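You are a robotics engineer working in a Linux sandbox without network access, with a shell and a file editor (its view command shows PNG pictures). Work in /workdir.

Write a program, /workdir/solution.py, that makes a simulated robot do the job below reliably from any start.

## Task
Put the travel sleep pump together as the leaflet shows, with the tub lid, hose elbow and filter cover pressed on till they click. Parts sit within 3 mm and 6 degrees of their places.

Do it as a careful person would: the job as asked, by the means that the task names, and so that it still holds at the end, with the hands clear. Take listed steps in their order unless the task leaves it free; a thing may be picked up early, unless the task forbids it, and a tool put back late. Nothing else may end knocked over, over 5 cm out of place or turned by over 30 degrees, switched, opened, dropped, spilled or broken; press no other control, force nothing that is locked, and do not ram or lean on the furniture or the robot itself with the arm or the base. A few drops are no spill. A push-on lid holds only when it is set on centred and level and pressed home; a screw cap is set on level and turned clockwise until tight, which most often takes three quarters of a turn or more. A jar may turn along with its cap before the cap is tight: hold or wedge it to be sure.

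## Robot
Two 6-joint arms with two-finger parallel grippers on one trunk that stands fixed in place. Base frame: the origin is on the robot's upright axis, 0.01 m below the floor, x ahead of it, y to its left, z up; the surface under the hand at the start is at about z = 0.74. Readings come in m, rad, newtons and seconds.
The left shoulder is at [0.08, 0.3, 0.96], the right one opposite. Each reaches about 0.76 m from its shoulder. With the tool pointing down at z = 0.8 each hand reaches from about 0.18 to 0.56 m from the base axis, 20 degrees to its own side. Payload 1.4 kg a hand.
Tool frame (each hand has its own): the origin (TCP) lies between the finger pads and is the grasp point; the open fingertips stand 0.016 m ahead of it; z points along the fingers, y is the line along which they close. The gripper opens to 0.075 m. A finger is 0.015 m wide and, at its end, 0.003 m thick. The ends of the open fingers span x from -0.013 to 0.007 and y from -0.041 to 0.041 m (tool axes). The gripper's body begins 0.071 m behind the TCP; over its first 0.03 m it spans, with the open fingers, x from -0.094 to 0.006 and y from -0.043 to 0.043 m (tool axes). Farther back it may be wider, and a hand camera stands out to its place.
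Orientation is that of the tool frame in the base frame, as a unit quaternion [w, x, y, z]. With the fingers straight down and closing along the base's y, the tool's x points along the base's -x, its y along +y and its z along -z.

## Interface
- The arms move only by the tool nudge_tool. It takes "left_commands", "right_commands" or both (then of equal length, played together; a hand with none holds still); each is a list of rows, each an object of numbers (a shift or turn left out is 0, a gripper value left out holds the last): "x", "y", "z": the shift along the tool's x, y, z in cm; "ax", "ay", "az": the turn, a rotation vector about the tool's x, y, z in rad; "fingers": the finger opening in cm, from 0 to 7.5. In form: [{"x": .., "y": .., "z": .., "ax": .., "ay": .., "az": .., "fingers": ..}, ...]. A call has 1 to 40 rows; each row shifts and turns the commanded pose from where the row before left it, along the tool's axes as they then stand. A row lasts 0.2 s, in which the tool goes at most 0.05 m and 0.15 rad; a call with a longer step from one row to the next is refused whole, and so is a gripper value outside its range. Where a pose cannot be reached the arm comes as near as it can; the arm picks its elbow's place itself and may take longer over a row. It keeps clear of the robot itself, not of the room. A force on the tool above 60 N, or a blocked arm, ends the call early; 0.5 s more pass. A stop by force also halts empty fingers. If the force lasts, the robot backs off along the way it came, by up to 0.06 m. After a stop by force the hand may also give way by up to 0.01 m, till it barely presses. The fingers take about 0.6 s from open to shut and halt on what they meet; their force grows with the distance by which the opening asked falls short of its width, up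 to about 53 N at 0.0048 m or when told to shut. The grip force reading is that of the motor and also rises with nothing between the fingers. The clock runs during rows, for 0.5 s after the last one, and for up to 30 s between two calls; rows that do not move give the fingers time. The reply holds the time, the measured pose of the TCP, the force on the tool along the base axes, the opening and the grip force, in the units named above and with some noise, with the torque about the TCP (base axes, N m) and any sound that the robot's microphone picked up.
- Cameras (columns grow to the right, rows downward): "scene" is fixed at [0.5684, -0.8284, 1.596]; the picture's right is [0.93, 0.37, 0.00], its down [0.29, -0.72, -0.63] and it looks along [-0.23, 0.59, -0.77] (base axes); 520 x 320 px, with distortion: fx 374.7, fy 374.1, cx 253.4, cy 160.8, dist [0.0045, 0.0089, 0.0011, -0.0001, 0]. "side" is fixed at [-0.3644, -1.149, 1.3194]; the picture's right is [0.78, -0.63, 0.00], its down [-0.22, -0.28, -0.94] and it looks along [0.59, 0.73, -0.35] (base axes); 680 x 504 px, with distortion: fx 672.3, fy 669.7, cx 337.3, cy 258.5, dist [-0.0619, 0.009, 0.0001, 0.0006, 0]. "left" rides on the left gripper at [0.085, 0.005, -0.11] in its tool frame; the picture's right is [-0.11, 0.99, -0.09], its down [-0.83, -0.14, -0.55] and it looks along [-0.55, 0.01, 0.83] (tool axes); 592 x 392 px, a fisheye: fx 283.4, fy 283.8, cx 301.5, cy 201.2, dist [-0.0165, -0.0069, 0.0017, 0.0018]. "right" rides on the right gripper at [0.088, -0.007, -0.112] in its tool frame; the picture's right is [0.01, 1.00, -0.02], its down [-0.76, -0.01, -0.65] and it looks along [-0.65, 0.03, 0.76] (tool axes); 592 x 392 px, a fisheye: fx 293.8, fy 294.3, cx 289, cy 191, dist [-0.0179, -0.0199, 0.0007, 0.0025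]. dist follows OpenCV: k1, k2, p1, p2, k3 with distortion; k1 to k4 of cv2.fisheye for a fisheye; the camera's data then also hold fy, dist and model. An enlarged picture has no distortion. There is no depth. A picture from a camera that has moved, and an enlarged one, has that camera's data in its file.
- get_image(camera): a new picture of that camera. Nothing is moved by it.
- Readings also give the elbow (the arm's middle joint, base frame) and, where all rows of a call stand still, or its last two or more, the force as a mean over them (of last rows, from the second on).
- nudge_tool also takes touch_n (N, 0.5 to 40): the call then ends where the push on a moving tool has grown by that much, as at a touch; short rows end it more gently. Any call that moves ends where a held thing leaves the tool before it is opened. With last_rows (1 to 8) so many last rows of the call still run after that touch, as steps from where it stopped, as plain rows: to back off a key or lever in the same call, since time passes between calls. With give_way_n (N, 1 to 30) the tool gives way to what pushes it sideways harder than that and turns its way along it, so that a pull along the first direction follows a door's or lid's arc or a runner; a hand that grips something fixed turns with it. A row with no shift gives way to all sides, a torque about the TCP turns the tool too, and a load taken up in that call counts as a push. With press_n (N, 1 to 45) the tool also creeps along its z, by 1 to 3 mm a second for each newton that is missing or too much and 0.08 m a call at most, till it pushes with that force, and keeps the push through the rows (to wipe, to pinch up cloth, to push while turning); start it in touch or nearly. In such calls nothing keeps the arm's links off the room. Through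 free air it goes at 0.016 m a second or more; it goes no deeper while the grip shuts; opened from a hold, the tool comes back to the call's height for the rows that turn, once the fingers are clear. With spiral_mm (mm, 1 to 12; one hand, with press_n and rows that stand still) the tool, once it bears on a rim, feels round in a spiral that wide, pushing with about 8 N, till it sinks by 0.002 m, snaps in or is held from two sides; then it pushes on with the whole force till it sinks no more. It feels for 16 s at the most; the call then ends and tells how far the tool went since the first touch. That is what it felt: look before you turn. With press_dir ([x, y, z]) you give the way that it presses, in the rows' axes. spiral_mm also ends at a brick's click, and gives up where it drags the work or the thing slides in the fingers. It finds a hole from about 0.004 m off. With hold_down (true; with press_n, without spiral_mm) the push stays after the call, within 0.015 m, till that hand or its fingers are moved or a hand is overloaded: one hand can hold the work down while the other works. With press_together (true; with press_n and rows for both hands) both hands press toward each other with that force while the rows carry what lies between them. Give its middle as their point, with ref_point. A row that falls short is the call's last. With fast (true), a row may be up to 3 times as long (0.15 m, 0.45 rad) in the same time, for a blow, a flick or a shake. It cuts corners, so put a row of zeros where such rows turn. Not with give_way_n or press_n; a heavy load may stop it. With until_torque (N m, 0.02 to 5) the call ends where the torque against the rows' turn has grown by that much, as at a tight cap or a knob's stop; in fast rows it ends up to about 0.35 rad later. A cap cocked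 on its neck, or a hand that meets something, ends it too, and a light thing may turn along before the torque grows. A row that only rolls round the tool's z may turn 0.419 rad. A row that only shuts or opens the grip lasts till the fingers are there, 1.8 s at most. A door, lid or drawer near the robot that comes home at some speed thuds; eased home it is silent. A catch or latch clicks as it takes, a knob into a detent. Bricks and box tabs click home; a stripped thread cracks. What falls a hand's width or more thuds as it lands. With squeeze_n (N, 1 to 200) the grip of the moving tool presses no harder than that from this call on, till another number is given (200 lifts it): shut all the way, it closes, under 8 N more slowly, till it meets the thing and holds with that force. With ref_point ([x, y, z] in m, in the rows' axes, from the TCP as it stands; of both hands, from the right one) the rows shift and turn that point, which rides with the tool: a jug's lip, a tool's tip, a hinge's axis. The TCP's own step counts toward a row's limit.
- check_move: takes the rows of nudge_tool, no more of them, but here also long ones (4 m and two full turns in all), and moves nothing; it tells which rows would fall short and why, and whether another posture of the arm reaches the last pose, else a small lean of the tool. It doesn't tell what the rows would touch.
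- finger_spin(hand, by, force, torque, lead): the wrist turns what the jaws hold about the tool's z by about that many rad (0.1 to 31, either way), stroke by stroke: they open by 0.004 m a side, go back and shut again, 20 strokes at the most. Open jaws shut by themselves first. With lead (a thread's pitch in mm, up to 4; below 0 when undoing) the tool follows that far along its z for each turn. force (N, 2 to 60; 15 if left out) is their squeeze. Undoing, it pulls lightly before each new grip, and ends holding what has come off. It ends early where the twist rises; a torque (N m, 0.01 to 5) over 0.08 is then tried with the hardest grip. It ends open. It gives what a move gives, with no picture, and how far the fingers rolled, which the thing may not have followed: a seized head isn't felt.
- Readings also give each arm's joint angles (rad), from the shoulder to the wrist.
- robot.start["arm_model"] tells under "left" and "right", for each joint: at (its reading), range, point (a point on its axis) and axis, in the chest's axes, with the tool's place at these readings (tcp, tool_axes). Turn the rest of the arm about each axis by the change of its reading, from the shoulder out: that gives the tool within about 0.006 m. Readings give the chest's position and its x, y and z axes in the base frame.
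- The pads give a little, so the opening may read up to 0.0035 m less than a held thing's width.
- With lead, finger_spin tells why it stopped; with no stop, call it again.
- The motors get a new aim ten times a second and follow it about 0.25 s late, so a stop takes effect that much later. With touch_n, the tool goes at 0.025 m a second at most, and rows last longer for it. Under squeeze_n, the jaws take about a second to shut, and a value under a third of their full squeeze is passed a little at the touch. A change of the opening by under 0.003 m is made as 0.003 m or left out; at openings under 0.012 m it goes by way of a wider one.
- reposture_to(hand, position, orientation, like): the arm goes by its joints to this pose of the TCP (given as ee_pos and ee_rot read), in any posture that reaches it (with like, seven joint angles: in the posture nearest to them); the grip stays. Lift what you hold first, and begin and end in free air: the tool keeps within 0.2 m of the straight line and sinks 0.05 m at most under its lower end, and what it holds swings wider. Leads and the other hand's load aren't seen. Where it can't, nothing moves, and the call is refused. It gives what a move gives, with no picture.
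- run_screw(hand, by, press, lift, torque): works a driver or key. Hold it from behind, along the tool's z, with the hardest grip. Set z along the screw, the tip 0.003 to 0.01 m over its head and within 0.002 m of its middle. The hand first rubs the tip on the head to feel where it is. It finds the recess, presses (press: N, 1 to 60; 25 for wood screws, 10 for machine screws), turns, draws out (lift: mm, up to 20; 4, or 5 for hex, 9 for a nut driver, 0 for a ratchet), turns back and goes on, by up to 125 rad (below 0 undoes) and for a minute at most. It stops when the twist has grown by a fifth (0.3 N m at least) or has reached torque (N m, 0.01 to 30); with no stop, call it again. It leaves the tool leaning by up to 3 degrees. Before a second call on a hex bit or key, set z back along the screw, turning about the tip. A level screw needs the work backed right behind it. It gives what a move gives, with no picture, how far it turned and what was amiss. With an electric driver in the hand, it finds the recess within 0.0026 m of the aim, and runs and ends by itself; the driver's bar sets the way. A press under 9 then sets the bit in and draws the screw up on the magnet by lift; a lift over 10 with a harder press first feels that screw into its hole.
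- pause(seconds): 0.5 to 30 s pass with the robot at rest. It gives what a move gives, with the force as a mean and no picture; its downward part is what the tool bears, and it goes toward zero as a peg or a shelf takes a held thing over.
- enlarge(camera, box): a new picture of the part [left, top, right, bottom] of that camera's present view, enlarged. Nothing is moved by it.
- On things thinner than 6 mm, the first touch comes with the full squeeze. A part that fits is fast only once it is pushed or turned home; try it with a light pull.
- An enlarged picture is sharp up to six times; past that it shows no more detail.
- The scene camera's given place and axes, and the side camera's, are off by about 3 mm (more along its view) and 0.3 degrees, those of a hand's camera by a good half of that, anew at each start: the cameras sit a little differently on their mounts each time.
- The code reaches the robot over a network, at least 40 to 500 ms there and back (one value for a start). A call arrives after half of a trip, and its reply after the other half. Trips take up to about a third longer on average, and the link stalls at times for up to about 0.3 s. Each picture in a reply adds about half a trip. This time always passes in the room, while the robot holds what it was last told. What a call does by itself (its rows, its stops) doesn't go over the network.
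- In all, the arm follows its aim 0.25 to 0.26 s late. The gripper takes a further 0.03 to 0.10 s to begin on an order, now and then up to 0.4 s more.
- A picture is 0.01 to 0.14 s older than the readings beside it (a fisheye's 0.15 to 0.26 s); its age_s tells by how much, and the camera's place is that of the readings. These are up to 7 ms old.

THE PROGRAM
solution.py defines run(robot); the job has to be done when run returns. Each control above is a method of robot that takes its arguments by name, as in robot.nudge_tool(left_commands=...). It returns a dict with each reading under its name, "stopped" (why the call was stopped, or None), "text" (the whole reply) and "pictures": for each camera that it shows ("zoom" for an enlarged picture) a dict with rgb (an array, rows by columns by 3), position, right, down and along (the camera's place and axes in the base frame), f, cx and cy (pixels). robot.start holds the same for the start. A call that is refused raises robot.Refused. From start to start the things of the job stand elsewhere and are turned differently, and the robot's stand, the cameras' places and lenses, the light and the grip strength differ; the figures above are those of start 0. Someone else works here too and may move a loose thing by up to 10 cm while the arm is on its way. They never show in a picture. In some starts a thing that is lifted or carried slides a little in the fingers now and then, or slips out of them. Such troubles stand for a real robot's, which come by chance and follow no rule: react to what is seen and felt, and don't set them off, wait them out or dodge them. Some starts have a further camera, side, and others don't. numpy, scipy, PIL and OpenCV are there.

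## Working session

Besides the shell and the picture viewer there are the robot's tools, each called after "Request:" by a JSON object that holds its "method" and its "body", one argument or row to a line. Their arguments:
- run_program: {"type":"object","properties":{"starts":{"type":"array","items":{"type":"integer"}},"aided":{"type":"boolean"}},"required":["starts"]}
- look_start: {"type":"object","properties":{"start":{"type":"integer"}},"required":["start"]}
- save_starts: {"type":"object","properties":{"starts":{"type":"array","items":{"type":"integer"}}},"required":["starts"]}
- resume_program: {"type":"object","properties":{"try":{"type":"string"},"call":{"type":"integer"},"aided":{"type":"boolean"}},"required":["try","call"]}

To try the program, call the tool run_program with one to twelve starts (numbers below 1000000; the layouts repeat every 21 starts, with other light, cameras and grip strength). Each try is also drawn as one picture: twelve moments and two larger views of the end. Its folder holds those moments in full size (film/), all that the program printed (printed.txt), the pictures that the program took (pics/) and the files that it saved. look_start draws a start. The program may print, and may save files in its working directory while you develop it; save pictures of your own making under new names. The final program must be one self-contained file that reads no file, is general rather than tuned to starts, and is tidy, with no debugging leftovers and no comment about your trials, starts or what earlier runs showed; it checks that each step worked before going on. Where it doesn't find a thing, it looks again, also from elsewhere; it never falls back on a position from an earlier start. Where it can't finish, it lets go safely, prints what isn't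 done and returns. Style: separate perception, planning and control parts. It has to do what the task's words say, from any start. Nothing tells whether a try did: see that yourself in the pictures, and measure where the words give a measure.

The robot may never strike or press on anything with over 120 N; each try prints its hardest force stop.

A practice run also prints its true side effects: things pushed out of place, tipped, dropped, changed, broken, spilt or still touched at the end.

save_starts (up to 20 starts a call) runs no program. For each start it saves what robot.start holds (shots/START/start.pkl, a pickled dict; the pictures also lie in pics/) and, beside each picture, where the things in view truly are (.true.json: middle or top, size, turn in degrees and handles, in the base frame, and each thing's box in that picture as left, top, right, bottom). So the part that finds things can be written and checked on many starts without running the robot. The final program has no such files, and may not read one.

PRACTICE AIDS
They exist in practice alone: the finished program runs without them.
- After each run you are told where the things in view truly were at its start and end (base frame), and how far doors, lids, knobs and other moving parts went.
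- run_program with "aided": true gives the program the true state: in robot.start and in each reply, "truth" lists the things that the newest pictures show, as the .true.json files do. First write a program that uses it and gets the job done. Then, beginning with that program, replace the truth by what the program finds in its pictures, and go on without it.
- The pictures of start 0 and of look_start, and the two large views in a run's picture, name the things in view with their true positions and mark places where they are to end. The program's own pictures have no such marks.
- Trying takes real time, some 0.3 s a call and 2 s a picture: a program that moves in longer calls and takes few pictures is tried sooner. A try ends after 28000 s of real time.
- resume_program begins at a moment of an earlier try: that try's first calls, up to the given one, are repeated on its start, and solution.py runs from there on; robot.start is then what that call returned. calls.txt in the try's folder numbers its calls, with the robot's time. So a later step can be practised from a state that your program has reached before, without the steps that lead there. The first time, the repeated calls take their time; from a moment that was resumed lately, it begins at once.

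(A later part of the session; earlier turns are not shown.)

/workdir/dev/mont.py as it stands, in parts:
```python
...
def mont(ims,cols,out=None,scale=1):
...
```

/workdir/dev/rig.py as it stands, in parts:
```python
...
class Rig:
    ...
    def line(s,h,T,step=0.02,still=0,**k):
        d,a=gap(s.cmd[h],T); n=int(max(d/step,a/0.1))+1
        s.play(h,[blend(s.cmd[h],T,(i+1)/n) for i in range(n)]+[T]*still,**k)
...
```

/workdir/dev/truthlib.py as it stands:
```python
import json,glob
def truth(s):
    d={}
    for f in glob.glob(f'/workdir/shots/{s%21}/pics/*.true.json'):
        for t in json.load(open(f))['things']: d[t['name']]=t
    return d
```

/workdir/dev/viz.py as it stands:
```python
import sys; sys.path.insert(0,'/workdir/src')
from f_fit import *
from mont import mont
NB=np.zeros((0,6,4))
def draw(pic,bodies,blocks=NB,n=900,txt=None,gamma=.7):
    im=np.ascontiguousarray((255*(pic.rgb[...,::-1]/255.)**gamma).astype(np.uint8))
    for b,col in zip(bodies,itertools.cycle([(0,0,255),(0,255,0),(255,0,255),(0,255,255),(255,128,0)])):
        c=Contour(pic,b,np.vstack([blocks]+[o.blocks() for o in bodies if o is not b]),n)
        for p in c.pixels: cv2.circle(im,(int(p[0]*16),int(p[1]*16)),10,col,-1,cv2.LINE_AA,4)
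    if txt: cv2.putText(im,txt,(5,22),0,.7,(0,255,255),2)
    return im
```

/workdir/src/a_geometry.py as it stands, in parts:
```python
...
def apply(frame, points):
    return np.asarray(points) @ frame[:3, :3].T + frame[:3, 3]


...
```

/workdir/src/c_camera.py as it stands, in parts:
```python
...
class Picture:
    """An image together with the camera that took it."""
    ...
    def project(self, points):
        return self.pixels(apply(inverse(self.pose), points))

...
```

Request:
{"method": "run_program", "body": {
  "starts": [105,106,107,108,110,111,113,116],
  "aided": true
}}

```text
start 105: the program ran to its end; ended at 24 s after 19 calls; force stops 0; side effects: none; picture: runs/009_start105/film.png
truly, at the start (base frame, m): travel sleep pump middle [0.428, -0.25, 0.788], turned -9.0 degrees; water tub middle [0.469, -0.509, 0.779], turned -32.0 degrees; baffle middle [0.397, -0.495, 0.774], turned 50.0 degrees; tub seal middle [0.3, -0.438, 0.759], turned -58.0 degrees; pleated filter middle [0.411, -0.012, 0.763], turned -159.0 degrees; coarse filter middle [0.42, -0.068, 0.763], turned 100.0 degrees; tub lid middle [0.353, -0.581, 0.776], turned -97.0 degrees; hose elbow middle [0.449, 0.039, 0.761], turned -45.0 degrees; filter cover middle [0.581, 0.037, 0.766], turned -10.0 degrees; parts board middle [0.325, -0.503, 0.751], turned -129.0 degrees
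truly, at the end (base frame, m): travel sleep pump middle [0.428, -0.25, 0.788], turned -9.0 degrees; water tub middle [0.469, -0.509, 0.779], turned -32.0 degrees; baffle middle [0.397, -0.495, 0.774], turned 50.0 degrees; tub seal middle [0.3, -0.438, 0.759], turned -58.0 degrees; pleated filter middle [0.411, -0.012, 0.763], turned -159.0 degrees; coarse filter middle [0.42, -0.068, 0.763], turned 100.0 degrees; tub lid middle [0.353, -0.581, 0.776], turned -97.0 degrees; hose elbow middle [0.449, 0.039, 0.761], turned -45.0 degrees; filter cover middle [0.581, 0.037, 0.766], turned -10.0 degrees; leaflet middle [0.74, -0.324, 0.872], turned -105.0 degrees; parts board middle [0.325, -0.503, 0.751], turned -129.0 degrees; parts board middle [0.535, -0.005, 0.749], turned -113.0 degrees

start 106: the program ran to its end; ended at 23 s after 19 calls; force stops 0; side effects: none; picture: runs/009_start106/film.png
truly, at the start (base frame, m): travel sleep pump middle [0.516, -0.035, 0.767], turned -77.0 degrees; water tub middle [0.459, -0.399, 0.758], turned -2.0 degrees; baffle middle [0.56, -0.216, 0.754], turned -65.0 degrees; tub seal middle [0.457, -0.24, 0.741], turned -75.0 degrees; pleated filter middle [0.494, 0.268, 0.744], turned -120.0 degrees; coarse filter middle [0.475, 0.202, 0.744], turned -78.0 degrees; tub lid middle [0.599, -0.299, 0.756], turned -75.0 degrees; hose elbow middle [0.546, 0.21, 0.741], turned 89.0 degrees; filter cover middle [0.464, 0.292, 0.744], turned 158.0 degrees; parts board middle [0.528, -0.27, 0.732], turned -75.0 degrees
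truly, at the end (base frame, m): travel sleep pump middle [0.516, -0.035, 0.767], turned -77.0 degrees; water tub middle [0.459, -0.399, 0.758], turned -2.0 degrees; baffle middle [0.56, -0.216, 0.754], turned -65.0 degrees; tub seal middle [0.457, -0.24, 0.741], turned -75.0 degrees; pleated filter middle [0.494, 0.268, 0.744], turned -120.0 degrees; coarse filter middle [0.475, 0.202, 0.744], turned -78.0 degrees; tub lid middle [0.599, -0.299, 0.756], turned -75.0 degrees; hose elbow middle [0.546, 0.21, 0.741], turned 89.0 degrees; filter cover middle [0.464, 0.292, 0.744], turned 158.0 degrees; parts board middle [0.528, -0.27, 0.732], turned -75.0 degrees; parts board middle [0.604, 0.273, 0.73], turned -101.0 degrees; leaflet middle [0.825, -0.055, 0.854], turned -93.0 degrees

start 107: the program ran to its end; ended at 28 s after 19 calls; force stops 0; side effects: none; picture: runs/009_start107/film.png
truly, at the start (base frame, m): travel sleep pump middle [0.431, 0.037, 0.781], turned 163.0 degrees; water tub middle [0.418, -0.364, 0.773], turned 92.0 degrees; baffle middle [0.601, -0.249, 0.768], turned -30.0 degrees; tub seal middle [0.48, -0.215, 0.755], turned -81.0 degrees; pleated filter middle [0.45, 0.235, 0.758], turned -123.0 degrees; coarse filter middle [0.615, 0.285, 0.758], turned 160.0 degrees; tub lid middle [0.588, -0.316, 0.77], turned -74.0 degrees; hose elbow middle [0.458, 0.359, 0.756], turned 88.0 degrees; filter cover middle [0.586, 0.362, 0.76], turned 110.0 degrees; parts board middle [0.547, -0.281, 0.746], turned -92.0 degrees; parts board middle [0.537, 0.294, 0.744], turned -85.0 degrees
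truly, at the end (base frame, m): travel sleep pump middle [0.431, 0.037, 0.781], turned 163.0 degrees; water tub middle [0.418, -0.364, 0.773], turned 92.0 degrees; baffle middle [0.601, -0.249, 0.768], turned -30.0 degrees; tub seal middle [0.48, -0.215, 0.755], turned -81.0 degrees; pleated filter middle [0.45, 0.235, 0.758], turned -123.0 degrees; coarse filter middle [0.615, 0.285, 0.758], turned 160.0 degrees; tub lid middle [0.588, -0.316, 0.77], turned -74.0 degrees; hose elbow middle [0.458, 0.359, 0.756], turned 88.0 degrees; filter cover middle [0.586, 0.362, 0.76], turned 110.0 degrees; parts board middle [0.547, -0.281, 0.746], turned -92.0 degrees; parts board middle [0.537, 0.294, 0.744], turned -85.0 degrees; leaflet middle [0.799, 0.007, 0.868], turned -90.0 degrees

start 108: the program ran to its end; ended at 21 s after 19 calls; force stops 0; side effects: none; picture: runs/009_start108/film.png
truly, at the start (base frame, m): travel sleep pump middle [0.429, -0.042, 0.768], turned 176.0 degrees; water tub middle [0.408, 0.198, 0.759], turned 93.0 degrees; baffle middle [0.595, 0.247, 0.754], turned -8.0 degrees; tub seal middle [0.509, 0.292, 0.741], turned 68.0 degrees; pleated filter middle [0.502, -0.341, 0.744], turned -13.0 degrees; coarse filter middle [0.604, -0.253, 0.744], turned 94.0 degrees; tub lid middle [0.587, 0.155, 0.756], turned 70.0 degrees; hose elbow middle [0.651, -0.368, 0.741], turned -30.0 degrees; filter cover middle [0.49, -0.237, 0.746], turned -101.0 degrees; parts board middle [0.546, 0.229, 0.731], turned -108.0 degrees
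truly, at the end (base frame, m): travel sleep pump middle [0.429, -0.042, 0.768], turned 176.0 degrees; water tub middle [0.408, 0.198, 0.759], turned 93.0 degrees; baffle middle [0.595, 0.247, 0.754], turned -8.0 degrees; tub seal middle [0.509, 0.292, 0.741], turned 68.0 degrees; pleated filter middle [0.502, -0.341, 0.744], turned -13.0 degrees; coarse filter middle [0.604, -0.253, 0.744], turned 94.0 degrees; tub lid middle [0.587, 0.155, 0.756], turned 70.0 degrees; hose elbow middle [0.651, -0.368, 0.741], turned -30.0 degrees; filter cover middle [0.49, -0.237, 0.746], turned -101.0 degrees; parts board middle [0.546, 0.229, 0.731], turned -108.0 degrees; parts board middle [0.593, -0.279, 0.729], turned -87.0 degrees; leaflet middle [0.826, 0.007, 0.853], turned -79.0 degrees

start 110: the program ran to its end; ended at 22 s after 19 calls; force stops 0; side effects: none; picture: runs/009_start110/film.png
truly, at the start (base frame, m): travel sleep pump middle [0.447, 0.105, 0.775], turned 88.0 degrees; water tub middle [0.703, 0.343, 0.766], turned -176.0 degrees; baffle middle [0.534, 0.311, 0.762], turned 144.0 degrees; tub seal middle [0.643, 0.241, 0.749], turned 78.0 degrees; pleated filter middle [0.543, -0.194, 0.751], turned -33.0 degrees; coarse filter middle [0.418, -0.332, 0.751], turned -164.0 degrees; tub lid middle [0.571, 0.381, 0.763], turned 69.0 degrees; hose elbow middle [0.541, -0.325, 0.749], turned -59.0 degrees; filter cover middle [0.421, -0.278, 0.753], turned -75.0 degrees; parts board middle [0.466, -0.242, 0.737], turned 83.0 degrees
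truly, at the end (base frame, m): travel sleep pump middle [0.447, 0.105, 0.775], turned 88.0 degrees; water tub middle [0.703, 0.343, 0.766], turned -176.0 degrees; baffle middle [0.534, 0.311, 0.762], turned 144.0 degrees; tub seal middle [0.643, 0.241, 0.749], turned 78.0 degrees; pleated filter middle [0.543, -0.194, 0.751], turned -33.0 degrees; coarse filter middle [0.418, -0.332, 0.751], turned -164.0 degrees; tub lid middle [0.571, 0.381, 0.763], turned 69.0 degrees; hose elbow middle [0.541, -0.325, 0.749], turned -59.0 degrees; filter cover middle [0.421, -0.278, 0.753], turned -75.0 degrees; parts board middle [0.466, -0.242, 0.737], turned 83.0 degrees; parts board middle [0.611, 0.315, 0.739], turned 69.0 degrees; leaflet middle [0.773, -0.056, 0.861], turned -97.0 degrees

start 111: the program ran to its end; ended at 20 s after 19 calls; force stops 0; side effects: none; picture: runs/009_start111/film.png
truly, at the start (base frame, m): travel sleep pump middle [0.467, 0.075, 0.768], turned -156.0 degrees; water tub middle [0.526, -0.279, 0.76], turned -95.0 degrees; baffle middle [0.646, -0.154, 0.756], turned -58.0 degrees; tub seal middle [0.554, -0.193, 0.743], turned 91.0 degrees; pleated filter middle [0.418, 0.317, 0.746], turned 135.0 degrees; coarse filter middle [0.379, 0.326, 0.746], turned -71.0 degrees; tub lid middle [0.678, -0.247, 0.756], turned -4.0 degrees; hose elbow middle [0.43, 0.466, 0.743], turned 107.0 degrees; filter cover middle [0.599, 0.307, 0.748], turned 88.0 degrees; parts board middle [0.502, 0.358, 0.732], turned -101.0 degrees; parts board middle [0.616, -0.212, 0.734], turned -78.0 degrees
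truly, at the end (base frame, m): travel sleep pump middle [0.467, 0.075, 0.768], turned -156.0 degrees; water tub middle [0.526, -0.279, 0.76], turned -95.0 degrees; baffle middle [0.646, -0.154, 0.756], turned -58.0 degrees; tub seal middle [0.554, -0.193, 0.743], turned 91.0 degrees; pleated filter middle [0.418, 0.317, 0.746], turned 135.0 degrees; coarse filter middle [0.379, 0.326, 0.746], turned -71.0 degrees; tub lid middle [0.678, -0.247, 0.756], turned -4.0 degrees; hose elbow middle [0.43, 0.466, 0.743], turned 107.0 degrees; filter cover middle [0.599, 0.307, 0.748], turned 88.0 degrees; parts board middle [0.502, 0.358, 0.732], turned -101.0 degrees; leaflet middle [0.827, 0.146, 0.856], turned -83.0 degrees; parts board middle [0.616, -0.212, 0.734], turned -78.0 degrees

start 113: the program ran to its end; ended at 23 s after 19 calls; force stops 0; side effects: none; picture: runs/009_start113/film.png
truly, at the start (base frame, m): travel sleep pump middle [0.517, -0.053, 0.787], turned 3.0 degrees; water tub middle [0.447, 0.154, 0.778], turned -78.0 degrees; baffle middle [0.55, 0.313, 0.774], turned 113.0 degrees; tub seal middle [0.439, 0.304, 0.761], turned -78.0 degrees; pleated filter middle [0.492, -0.324, 0.763], turned 131.0 degrees; coarse filter middle [0.652, -0.295, 0.763], turned 147.0 degrees; tub lid middle [0.583, 0.236, 0.775], turned 102.0 degrees; hose elbow middle [0.592, 0.165, 0.756], turned -57.0 degrees; filter cover middle [0.665, -0.211, 0.765], turned -59.0 degrees; parts board middle [0.511, 0.27, 0.751], turned -78.0 degrees; parts board middle [0.592, -0.293, 0.749], turned -93.0 degrees
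truly, at the end (base frame, m): travel sleep pump middle [0.517, -0.053, 0.787], turned 3.0 degrees; water tub middle [0.447, 0.154, 0.778], turned -78.0 degrees; baffle middle [0.55, 0.313, 0.774], turned 113.0 degrees; tub seal middle [0.439, 0.304, 0.761], turned -78.0 degrees; pleated filter middle [0.492, -0.324, 0.763], turned 131.0 degrees; coarse filter middle [0.652, -0.295, 0.763], turned 147.0 degrees; tub lid middle [0.583, 0.236, 0.775], turned 102.0 degrees; hose elbow middle [0.592, 0.165, 0.756], turned -57.0 degrees; filter cover middle [0.665, -0.211, 0.765], turned -59.0 degrees; parts board middle [0.511, 0.27, 0.751], turned -78.0 degrees; parts board middle [0.592, -0.293, 0.749], turned -93.0 degrees; leaflet middle [0.821, 0.08, 0.872], turned -79.0 degrees

start 116: the program ran to its end; ended at 20 s after 19 calls; force stops 0; side effects: none; picture: runs/009_start116/film.png
truly, at the start (base frame, m): travel sleep pump middle [0.57, 0.076, 0.768], turned -47.0 degrees; water tub middle [0.444, -0.292, 0.76], turned -99.0 degrees; baffle middle [0.509, -0.103, 0.755], turned 97.0 degrees; tub seal middle [0.405, -0.186, 0.743], turned 147.0 degrees; pleated filter middle [0.423, 0.218, 0.746], turned -58.0 degrees; coarse filter middle [0.471, 0.438, 0.738], turned -17.0 degrees; tub lid middle [0.556, -0.199, 0.757], turned -39.0 degrees; hose elbow middle [0.422, 0.308, 0.744], turned 44.0 degrees; filter cover middle [0.624, 0.323, 0.744], turned 67.0 degrees; parts board middle [0.483, 0.291, 0.733], turned -79.0 degrees; parts board middle [0.474, -0.184, 0.735], turned -59.0 degrees
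truly, at the end (base frame, m): travel sleep pump middle [0.57, 0.076, 0.768], turned -47.0 degrees; water tub middle [0.444, -0.292, 0.76], turned -99.0 degrees; baffle middle [0.509, -0.103, 0.755], turned 97.0 degrees; tub seal middle [0.405, -0.186, 0.743], turned 147.0 degrees; pleated filter middle [0.423, 0.218, 0.746], turned -58.0 degrees; coarse filter middle [0.471, 0.438, 0.738], turned -17.0 degrees; tub lid middle [0.556, -0.199, 0.757], turned -39.0 degrees; hose elbow middle [0.422, 0.308, 0.744], turned 44.0 degrees; filter cover middle [0.624, 0.323, 0.744], turned 67.0 degrees; parts board middle [0.474, -0.184, 0.735], turned -59.0 degrees; parts board middle [0.483, 0.291, 0.733], turned -79.0 degrees; leaflet middle [0.792, 0.08, 0.857], turned -87.0 degrees
```

```bash
cd /workdir; export OPENBLAS_NUM_THREADS=1
python3 - <<'E'
import sys; sys.path.insert(0,'/workdir/dev')
from calib import *
A=[]
for s in (105,106,107,108,110,111,113,116):
    L=pickle.load(open(f'runs/009_start{s}/log.pkl','rb')); l=L[-1]
    print([ (t['size'],t['tilt'],t['foot_top_z']) for t in l['truth'] if t['name']=='leaflet'])
    A.append(l['pic']['rgb'][::-1,::-1,::-1][120:560,60:540])
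mont(A,4,'view/a.png',.85)
E
```

```text
[([0.42, 0.193, 0.265], 0, [0.74, 1.005])]
[([0.42, 0.193, 0.265], 0, [0.721, 0.986])]
[([0.42, 0.193, 0.265], 0, [0.735, 1.001])]
[([0.42, 0.193, 0.265], 0, [0.72, 0.986])]
[([0.42, 0.193, 0.265], 0, [0.728, 0.994])]
[([0.42, 0.193, 0.265], 0, [0.724, 0.989])]
[([0.42, 0.193, 0.265], 0, [0.74, 1.005])]
[([0.42, 0.193, 0.265], 0, [0.724, 0.99])]
```

View /workdir/view/a.png

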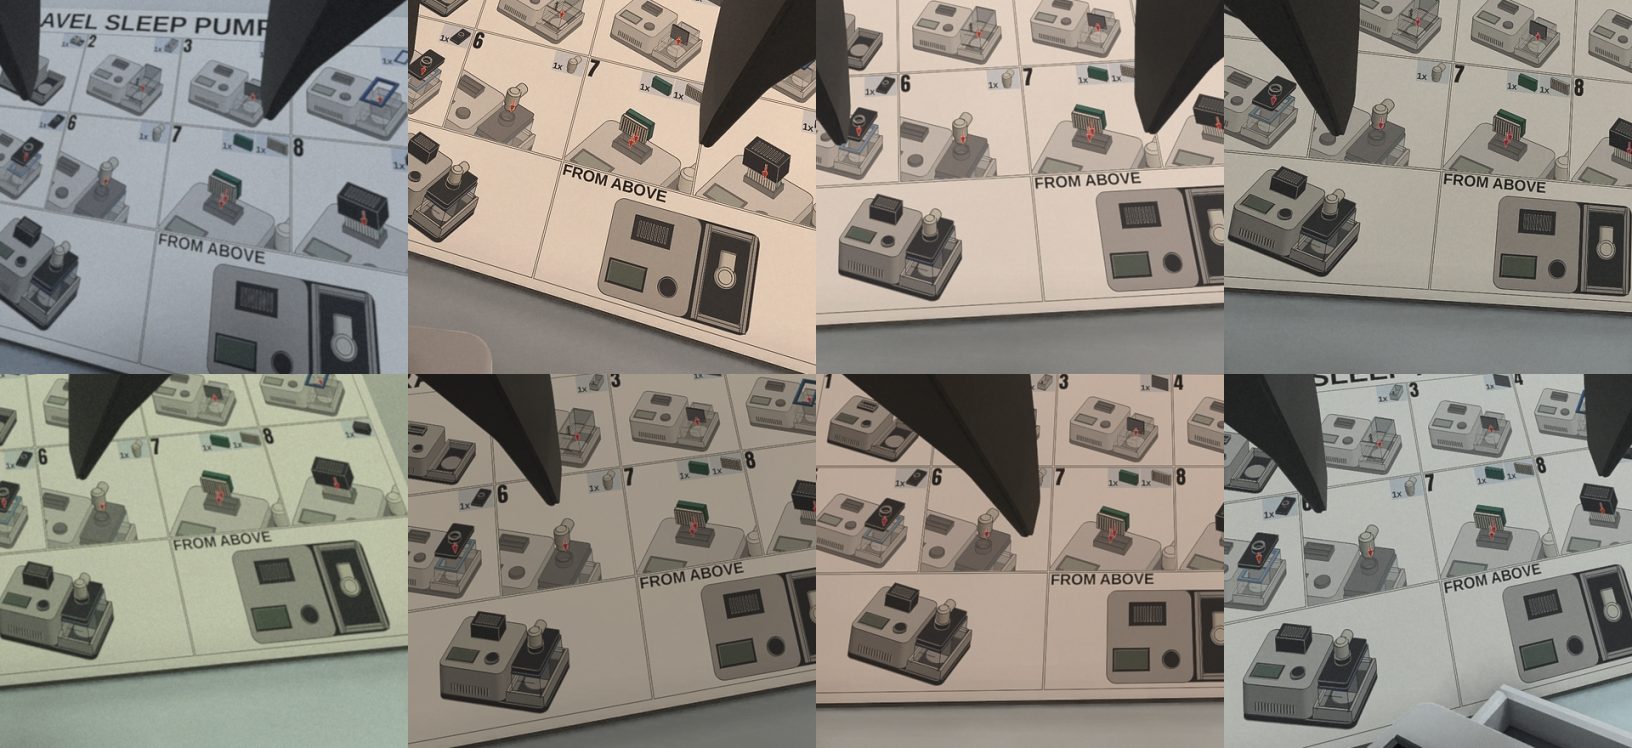

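```bash
cd /workdir; export OPENBLAS_NUM_THREADS=1
cat > dev/calfinger.py <<'E'
import sys; sys.path.insert(0,'/workdir/dev')
from calib import *
# average the pictures rectified on the plane of the inner faces (y=+-opening/2)
acc={}
x,z=np.meshgrid(np.arange(-40,25,1/8),np.arange(-30,25,1/8))
for s in (105,106,107,108,110,111,113,116):
    for l in pickle.load(open(f'runs/009_start{s}/log.pkl','rb')):
        if l['tag']!='self' or l['open'][l['cam']]<.07: continue
        h=l['cam'];pic=Picture(l['pic'])
        for sg in(1,-1):
            uv=pic.project(apply(l['tool'][h],np.stack([x*MM,0*x+sg*l['open'][h]/2,z*MM],-1))).astype(np.float32)
            im=cv2.remap(pic.rgb.mean(2).astype(np.float32),uv[...,0],uv[...,1],cv2.INTER_LINEAR)
            acc.setdefault(sg,[]).append(np.clip(im/im[200,300]*70,0,255))
def grid(im):
    im=cv2.cvtColor(im.astype(np.uint8),cv2.COLOR_GRAY2BGR)
    for t in range(-40,30,5):
        cv2.line(im,((t+40)*8,0),((t+40)*8,999),(0,0,255) if t==0 else (0,200,0));cv2.putText(im,str(t),((t+40)*8,12),0,.4,(0,0,255))
        cv2.line(im,(0,(t+30)*8),(999,(t+30)*8),(0,0,255) if t==0 else (0,200,0));cv2.putText(im,str(t),(0,(t+30)*8),0,.4,(0,0,255))
    return im
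L=pickle.load(open('runs/009_start106/log.pkl','rb'))
mont([grid(np.median(acc[1]+acc[-1],0)),grid(acc[1][3]),(255*(L[1]['pic']['rgb'][50:490,30:560]/255.)**.5).astype(np.uint8)],3,'view/a.png')
E
python3 dev/calfinger.py
```

```text
(no output)
```

View /workdir/view/a.png

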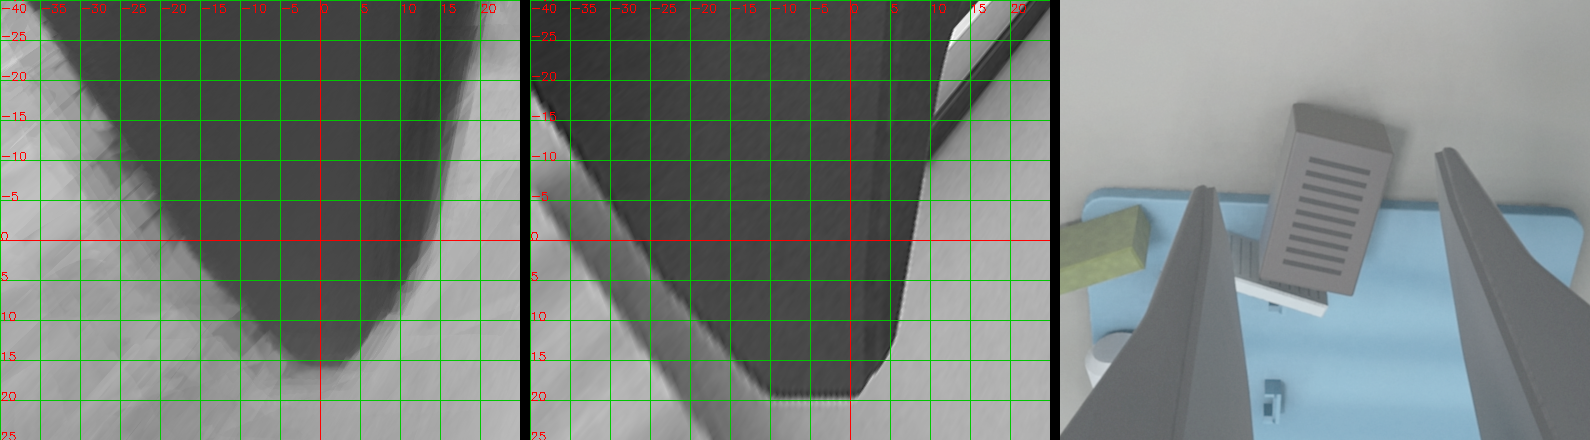

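```bash
cd /workdir && ls && wc -l src/* dev/*.py && cat src/a_geometry.py src/b_arm.py src/c_camera.py
```

```text
dev
pics
runs
shots
solution.py
src
start0
view
      0 src/__pycache__
     74 src/a_geometry.py
     77 src/b_arm.py
     46 src/c_camera.py
    117 src/d_shape.py
    172 src/f_fit.py
     21 dev/calfinger.py
     66 dev/calib.py
     18 dev/kin1.py
     39 dev/kin2.py
     10 dev/kin3.py
     70 dev/models.py
     12 dev/mont.py
     65 dev/rig.py
     13 dev/tbl.py
      6 dev/truthlib.py
     11 dev/viz.py
    817 totalwc: src/__pycache__: Is a directory
```

```bash
cd /workdir && cat src/d_shape.py src/f_fit.py
```

```text
from c_camera import *  # build: drop

DARK, ANY, BRIGHT = -1, 0, 1


def outline(half_x, half_y, radius, pieces=6):
    """A rectangle with rounded corners, counter-clockwise."""
    quarters = []
    for index, corner in enumerate([(1, 1), (-1, 1), (-1, -1), (1, -1)]):
        angles = (index + np.linspace(0, 1, pieces + 1 if radius else 1)) * math.pi / 2
        if radius >= max(half_x, half_y):
            angles = angles[:-1]
        centre = np.array(corner) * (half_x - radius, half_y - radius)
        quarters.append(centre + radius * np.column_stack([np.cos(angles), np.sin(angles)]))
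    return np.vstack(quarters)


def box_planes(low, high):
    """Six half spaces (normal, offset); a point is inside where normal . point < offset for all."""
    return np.vstack([np.column_stack([np.eye(3), high]), np.column_stack([-np.eye(3), -np.asarray(low)])])


def carry_planes(frame, planes):
    normals = planes[..., :3] @ frame[:3, :3].T
    return np.concatenate([normals, planes[..., 3:] + (normals @ frame[:3, 3])[..., None]], axis=-1)


class Shape:
    """What is known of a thing's form: the edges that may show in a picture, coloured spots on its
    faces, and convex blocks that stand for its bulk. It is described in millimetres at nominal size."""

    def __init__(self):
        self.ends = np.zeros((0, 2, 3))
        self.faces = np.zeros((0, 2, 3))    # the normals on both sides of an edge
        self.outward = np.zeros((0, 3))
        self.weights = np.zeros((0, 2))     # how well an edge shows as an outline and as a crease
        self.tones = np.zeros(0)            # whether the inner side of an outline is dark or bright
        self.spots = np.zeros((0, 2, 3))    # place and normal
        self.blocks = np.zeros((0, 6, 4))

    def _add_edges(self, starts, stops, first, second, weights, tone, frame, outward=None):
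        count = len(starts)
        faces = np.stack([np.broadcast_to(first, (count, 3)), np.broadcast_to(second, (count, 3))], axis=1)
        outward = faces.sum(axis=1) if outward is None else outward
        self.ends = np.vstack([self.ends, apply(frame, np.stack([starts, stops], axis=1)) * MM])
        self.faces = np.vstack([self.faces, faces @ frame[:3, :3].T])
        self.outward = np.vstack([self.outward, unit(outward) @ frame[:3, :3].T])
        self.weights = np.vstack([self.weights, np.broadcast_to(weights, (count, 2))])
        self.tones = np.append(self.tones, np.full(count, tone))

    def solid(self, half, profile, at=(0, 0, 0), radius=0, tone=ANY, crease=0.5, weight=1.0, axes=None):
        """A convex body: a rounded rectangle, drawn in at each (height, inset) of the profile."""
        frame = pose(at, axes)
        rings = np.array([np.insert(outline(half[0] - inset, half[1] - inset, radius and max(radius - inset, 0.1)),
                                    2, height, axis=1) for height, inset in profile])
        onward = np.roll(rings, -1, axis=1)
        sides = unit(np.cross((onward - rings)[:-1], np.diff(rings, axis=0)))
        layers = [-UP, *sides, UP]
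        for index, ring in enumerate(rings):
            self._add_edges(ring, onward[index], layers[index], layers[index + 1], (weight, crease), tone, frame)
        for index, side in enumerate(sides):
            self._add_edges(rings[index], rings[index + 1], side, np.roll(side, 1, axis=0),
                            (weight, 0 if radius else crease), tone, frame)
        return self

    def mark(self, half, at, radius=0, tone=ANY, weight=1.0, axes=None):
        """The border of a print or of an opening on a flat face."""
        ring = np.insert(outline(*half, radius), 2, 0, axis=1)
        onward = np.roll(ring, -1, axis=0)
        self._add_edges(ring, onward, UP, np.zeros(3), (weight, 0), tone, pose(at, axes),
                        outward=np.cross(onward - ring, UP))
        return self

    def block(self, half, heights, at=(0, 0, 0), axes=None):
        planes = box_planes((-half[0], -half[1], heights[0]), (*half, heights[1]))
        self.blocks = np.vstack([self.blocks, [carry_planes(pose(at, axes), planes) * (1, 1, 1, MM)]])
        return self

    def post(self, radius, heights, at=(0, 0, 0), axes=np.eye(3)):
        """The bulk of a cylinder, as blocks that lie within it."""
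        for step in range(4):
            self.block((radius * math.cos(math.pi / 8), radius * math.sin(math.pi / 8)), heights, at,
                       axes @ turn([0, 0, step * math.pi / 4]))
        return self

    def walls(self, outer, inner, heights, at=(0, 0, 0)):
        middle, thickness = np.add(outer, inner) / 2, np.subtract(outer, inner) / 2
        for side in (1, -1):
            self.block((thickness[0], outer[1]), heights, np.add(at, (side * middle[0], 0, 0)))
            self.block((outer[0], thickness[1]), heights, np.add(at, (0, side * middle[1], 0)))
        return self


def chamfered(low, high, foot=0.0, top=0.0):
    """The profile of a body with cut edges."""
    return (([(low, foot)] if foot else []) + [(low + foot, 0), (high - top, 0)] + ([(high, top)] if top else []))


def rounded(low, high, foot=0.0, top=0.0):
    """The profile of a body with rounded edges."""
    quarter = [(1 - math.cos(angle), 1 - math.sin(angle)) for angle in np.linspace(0, math.pi / 2, 4)]
    lower = [(low + foot * rise, foot * inset) for rise, inset in quarter] if foot else [(low, 0)]
    upper = [(high - top * rise, top * inset) for rise, inset in quarter[::-1]] if top else [(high, 0)]
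    return lower + upper


def hidden(eye, points, blocks, shrink=0.4 * MM):
    """Which points have a block between them and the eye."""
    if not len(blocks) or not len(points):
        return np.zeros(len(points), bool)
    normals = blocks[..., :3].transpose(1, 0, 2)
    slack = (blocks[..., 3].T - shrink - normals @ eye)[..., None].astype(np.float32)
    rates = (normals @ (points - eye).T).astype(np.float32) + np.float32(1e-12)
    crossing = slack / rates
    enter = np.where(rates < 0, crossing, 0).max(axis=0)
    leave = np.where(rates > 0, crossing, 1).min(axis=0)
    return (enter < np.minimum(leave, 1)).any(axis=0)
from d_shape import *  # build: drop


def spread(shift, angle):
    """The covariance of a small motion (three shifts, three turns) with these deviations."""
    return np.diag(np.concatenate([np.broadcast_to(shift, 3), np.broadcast_to(angle, 3)]) ** 2)


class Body:
    """A shape at a size and a pose. Small motions of a body turn about its pivot, in outer axes."""

    def __init__(self, shape, scale, frame):
        self.shape, self.scale, self.pose = shape, scale, frame

    def at(self, frame):
        return Body(self.shape, self.scale, frame)

    def pivot(self):
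        return apply(self.pose, self.shape.middle * self.scale)

    def blocks(self):
        return carry_planes(self.pose, self.shape.blocks * (1, 1, 1, self.scale))

    def moved(self, motion):
        return self.at(small_motion(motion, self.pivot()) @ self.pose)


def small_motion(motion, pivot):
    rotation = turn(motion[3:])
    return pose(pivot + motion[:3] - rotation @ pivot, rotation)


class Contour:
    """Evenly spread points on those edges of a body that a picture should show."""

    def __init__(self, picture, body, blocks, count):
        shape = body.shape
        eye = picture.pose[:3, 3]
        sight = unit(apply(inverse(body.pose), eye) / body.scale - shape.ends[:, 0])
        facing = (np.einsum("nfk,nk->nf", shape.faces, sight) > 0).sum(axis=1)
        weights = np.where(facing == 1, shape.weights[:, 0], np.where(facing == 2, shape.weights[:, 1], 0))
        edges = np.flatnonzero(weights)
        ends = apply(body.pose, shape.ends[edges] * body.scale)
        along = ends[:, 1] - ends[:, 0]
        lengths = np.linalg.norm(np.cross(along, unit(ends[:, 0] - eye)), axis=1) + 1e-9
        totals = np.cumsum(lengths)
        stations = (np.arange(count) + 0.5) * totals[-1] / count
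        index = np.searchsorted(totals, stations)
        shares = (totals[index] - stations) / lengths[index]
        points = ends[index, 1] - along[index] * shares[:, None]
        pixels = picture.project(points)
        shown = np.all((pixels > 3) & (pixels < picture.size - 4), axis=1)
        shown[shown] = ~hidden(eye, points[shown], np.vstack([body.blocks(), blocks]))
        index, self.shares = index[shown], shares[shown]
        self.edges, self.points, self.pixels = edges[index], points[shown], pixels[shown]
        self.weights = weights[self.edges]
        self.tones = np.where(facing[self.edges] == 1, shape.tones[self.edges], 0)
        self.tangents = unit(picture.project(self.points + 1e-4 * unit(along[index])) - self.pixels)
        self.normals = self.tangents[:, ::-1] * (1, -1)
        outward = picture.project(self.points + 1e-4 * shape.outward[self.edges] @ body.pose[:3, :3].T) - self.pixels
        self.normals *= np.where((outward * self.normals).sum(axis=1) < 0, -1, 1)[:, None]
        local = apply(inverse(picture.pose), self.points)
        across = self.normals * picture.focal / local[:, 2:]
        self.pulls = np.column_stack([across, -(across * local[:, :2]).sum(axis=1) / local[:, 2]]) @ picture.pose[:3, :3].T
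        self.zoom = np.linalg.norm(self.pulls, axis=1)
        self.pulls /= self.zoom[:, None]
        self.spacing = totals[-1] / count

    def rates(self, pivot):
        """How far each point goes across its edge, in metres as seen, for a small motion."""
        return np.hstack([self.pulls, np.cross(self.points - pivot, self.pulls)])

    def profiles(self, picture, reach, steps):
        """The strength (0 to 1) of edges in the picture at even steps across each point, and the steps."""
        offsets = np.linspace(-reach, reach, steps)
        step = offsets[1] - offsets[0]
        if not len(self.points):
            return np.zeros((0, steps), np.float32), offsets
        slopes, floor = picture.slopes(step * np.median(self.zoom))
        centres = self.pixels[:, None] + (self.normals * self.zoom[:, None])[:, None] * offsets[:, None]
        change = 0
        for along in np.linspace(-0.4, 0.4, 5) * min(self.spacing, 4 * MM):
            places = (centres + (self.tangents * (along * self.zoom)[:, None])[:, None]).astype(np.float32)
            for axis in (0, 1):
                change = change + (cv2.remap(slopes[axis], places, None, cv2.INTER_LINEAR)
                                   * self.normals[:, axis, None, None].astype(np.float32) / 5)
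        power = np.linalg.norm(change, axis=2)
        power[change[..., 0] * self.tones[:, None] > 0.5 * power] *= 0.15
        return power / floor, offsets

    def peaks(self, picture, reach, keep=5):
        """Offsets and strengths (0 to 1) of the clearest edges near each point."""
        power, offsets = self.profiles(picture, reach, 41)
        before, here, after = power[:, :-2], power[:, 1:-1], power[:, 2:]
        heights = np.where((here >= before) & (here > after), here, 0)
        between = 0.5 * (before - after) / np.minimum(before - 2 * here + after, -1e-6)
        places = offsets[1:-1] + np.clip(between, -0.5, 0.5) * (offsets[1] - offsets[0])
        best = np.argsort(-heights, axis=1)[:, :keep]
        heights = np.take_along_axis(heights, best, axis=1)
        strengths = heights ** 2 / (heights ** 2 + 2.0) * (0.6 + 0.4 * heights / (heights[:, :1] + 1e-6))
        return np.take_along_axis(places, best, axis=1), strengths


class Evidence:
    """Edges found near the contours of bodies that move as one, linear in that motion."""

    def __init__(self, views, pivot, reach, count):
        self.contours = [Contour(picture, body, blocks, count) for picture, body, blocks in views]
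        found = [contour.peaks(view[0], reach) for contour, view in zip(self.contours, views)]
        self.places = np.vstack([places for places, _ in found]).astype(np.float32)
        self.strengths = np.vstack([strengths for _, strengths in found]).astype(np.float32)
        self.rates = np.vstack([contour.rates(pivot) for contour in self.contours])
        self.weights = np.concatenate([contour.weights for contour in self.contours])
        self.noise = np.hypot(0.12 * MM, 0.5 / np.concatenate([contour.zoom for contour in self.contours]))

    def _matches(self, motions, width):
        misses = self.places - (motions @ self.rates.T).astype(np.float32)[..., None]
        widths = np.maximum(width, 1.5 * self.noise).astype(np.float32)[:, None]
        return misses, self.strengths * np.exp(-0.5 * np.minimum((misses / widths) ** 2, 60)), widths[:, 0]

    def support(self, motions, width):
        """The share of the contour that lies on edges after each of these motions."""
        return self._matches(motions, width)[1].max(axis=-1) @ self.weights / max(self.weights.sum(), 1e-9)

    def improve(self, motions, width, prior, prior_information):
        """One robust least-squares step for each motion; also gives the information in the edges."""
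        misses, matches, widths = self._matches(motions, width)
        matches = matches * self.strengths
        shares = matches / (matches.sum(axis=-1, keepdims=True) + 0.15)
        worth = self.weights / widths ** 2 * min(1.0, 60 * len(self.contours) / max(len(widths), 1))
        information = (self.rates.T * (shares.sum(axis=-1) * worth)[:, None]) @ self.rates
        pull = ((shares * misses).sum(axis=-1) * worth) @ self.rates + (prior - motions) @ prior_information
        return motions + np.linalg.solve(information + prior_information, pull[..., None])[..., 0], information


class Fit:
    """The motion that lays bodies onto their edges in the pictures.

    `views` holds (picture, body, blocks that may hide it); `doubt` is the covariance of the motion."""

    def __init__(self, views, doubt, pivot=None, count=260):
        self.pivot = views[0][1].pivot() if pivot is None else pivot
        prior_information = np.linalg.inv(doubt)
        rates = np.vstack([Contour(*view, 60).rates(self.pivot) for view in views] + [np.zeros((1, 6))])
        reach = np.clip(2.5 * np.sqrt(np.percentile(((rates @ doubt) * rates).sum(axis=1), 90)), 2 * MM, 20 * MM)
        random = np.random.default_rng(0)
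        total = np.zeros(6)
        scatter = doubt
        while True:
            self.motion = small_motion(total, self.pivot)
            self.evidence = Evidence([(picture, body.at(self.motion @ body.pose), blocks)
                                      for picture, body, blocks in views], self.pivot + total[:3], reach, count)
            tries = random.standard_normal((int(reach / MM * 60), 6)) @ np.linalg.cholesky(scatter).T
            tries = tries[np.argsort(-self.evidence.support(tries, reach / 8))[:len(tries) // 25]]
            tries[-1] = 0
            for width in reach / np.array([6, 8, 10, 14, 18, 18]):
                tries, information = self.evidence.improve(tries, width, -total, prior_information)
            supports = self.evidence.support(tries, reach / 18)
            surprise = (((tries + total) @ prior_information) * (tries + total)).sum(axis=1)
            best = np.argmax(supports - 0.002 * surprise)
            total = total + tries[best]
            if reach <= 1.5 * MM:
                break
            reach = max(reach / 3, 1.5 * MM)
            rates = self.evidence.rates
            scatter = np.linalg.inv(prior_information + rates.T @ rates / (len(rates) + 1) / (reach / 8) ** 2)
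        self.vector = total
        self.motion = small_motion(total, self.pivot)
        self.information = information[best]
        self.support = float(self.evidence.support(tries[best], 0.3 * MM))
        self.shown = len(self.evidence.weights) / (count * len(views))
        self.body = views[0][1].at(self.motion @ views[0][1].pose)
```

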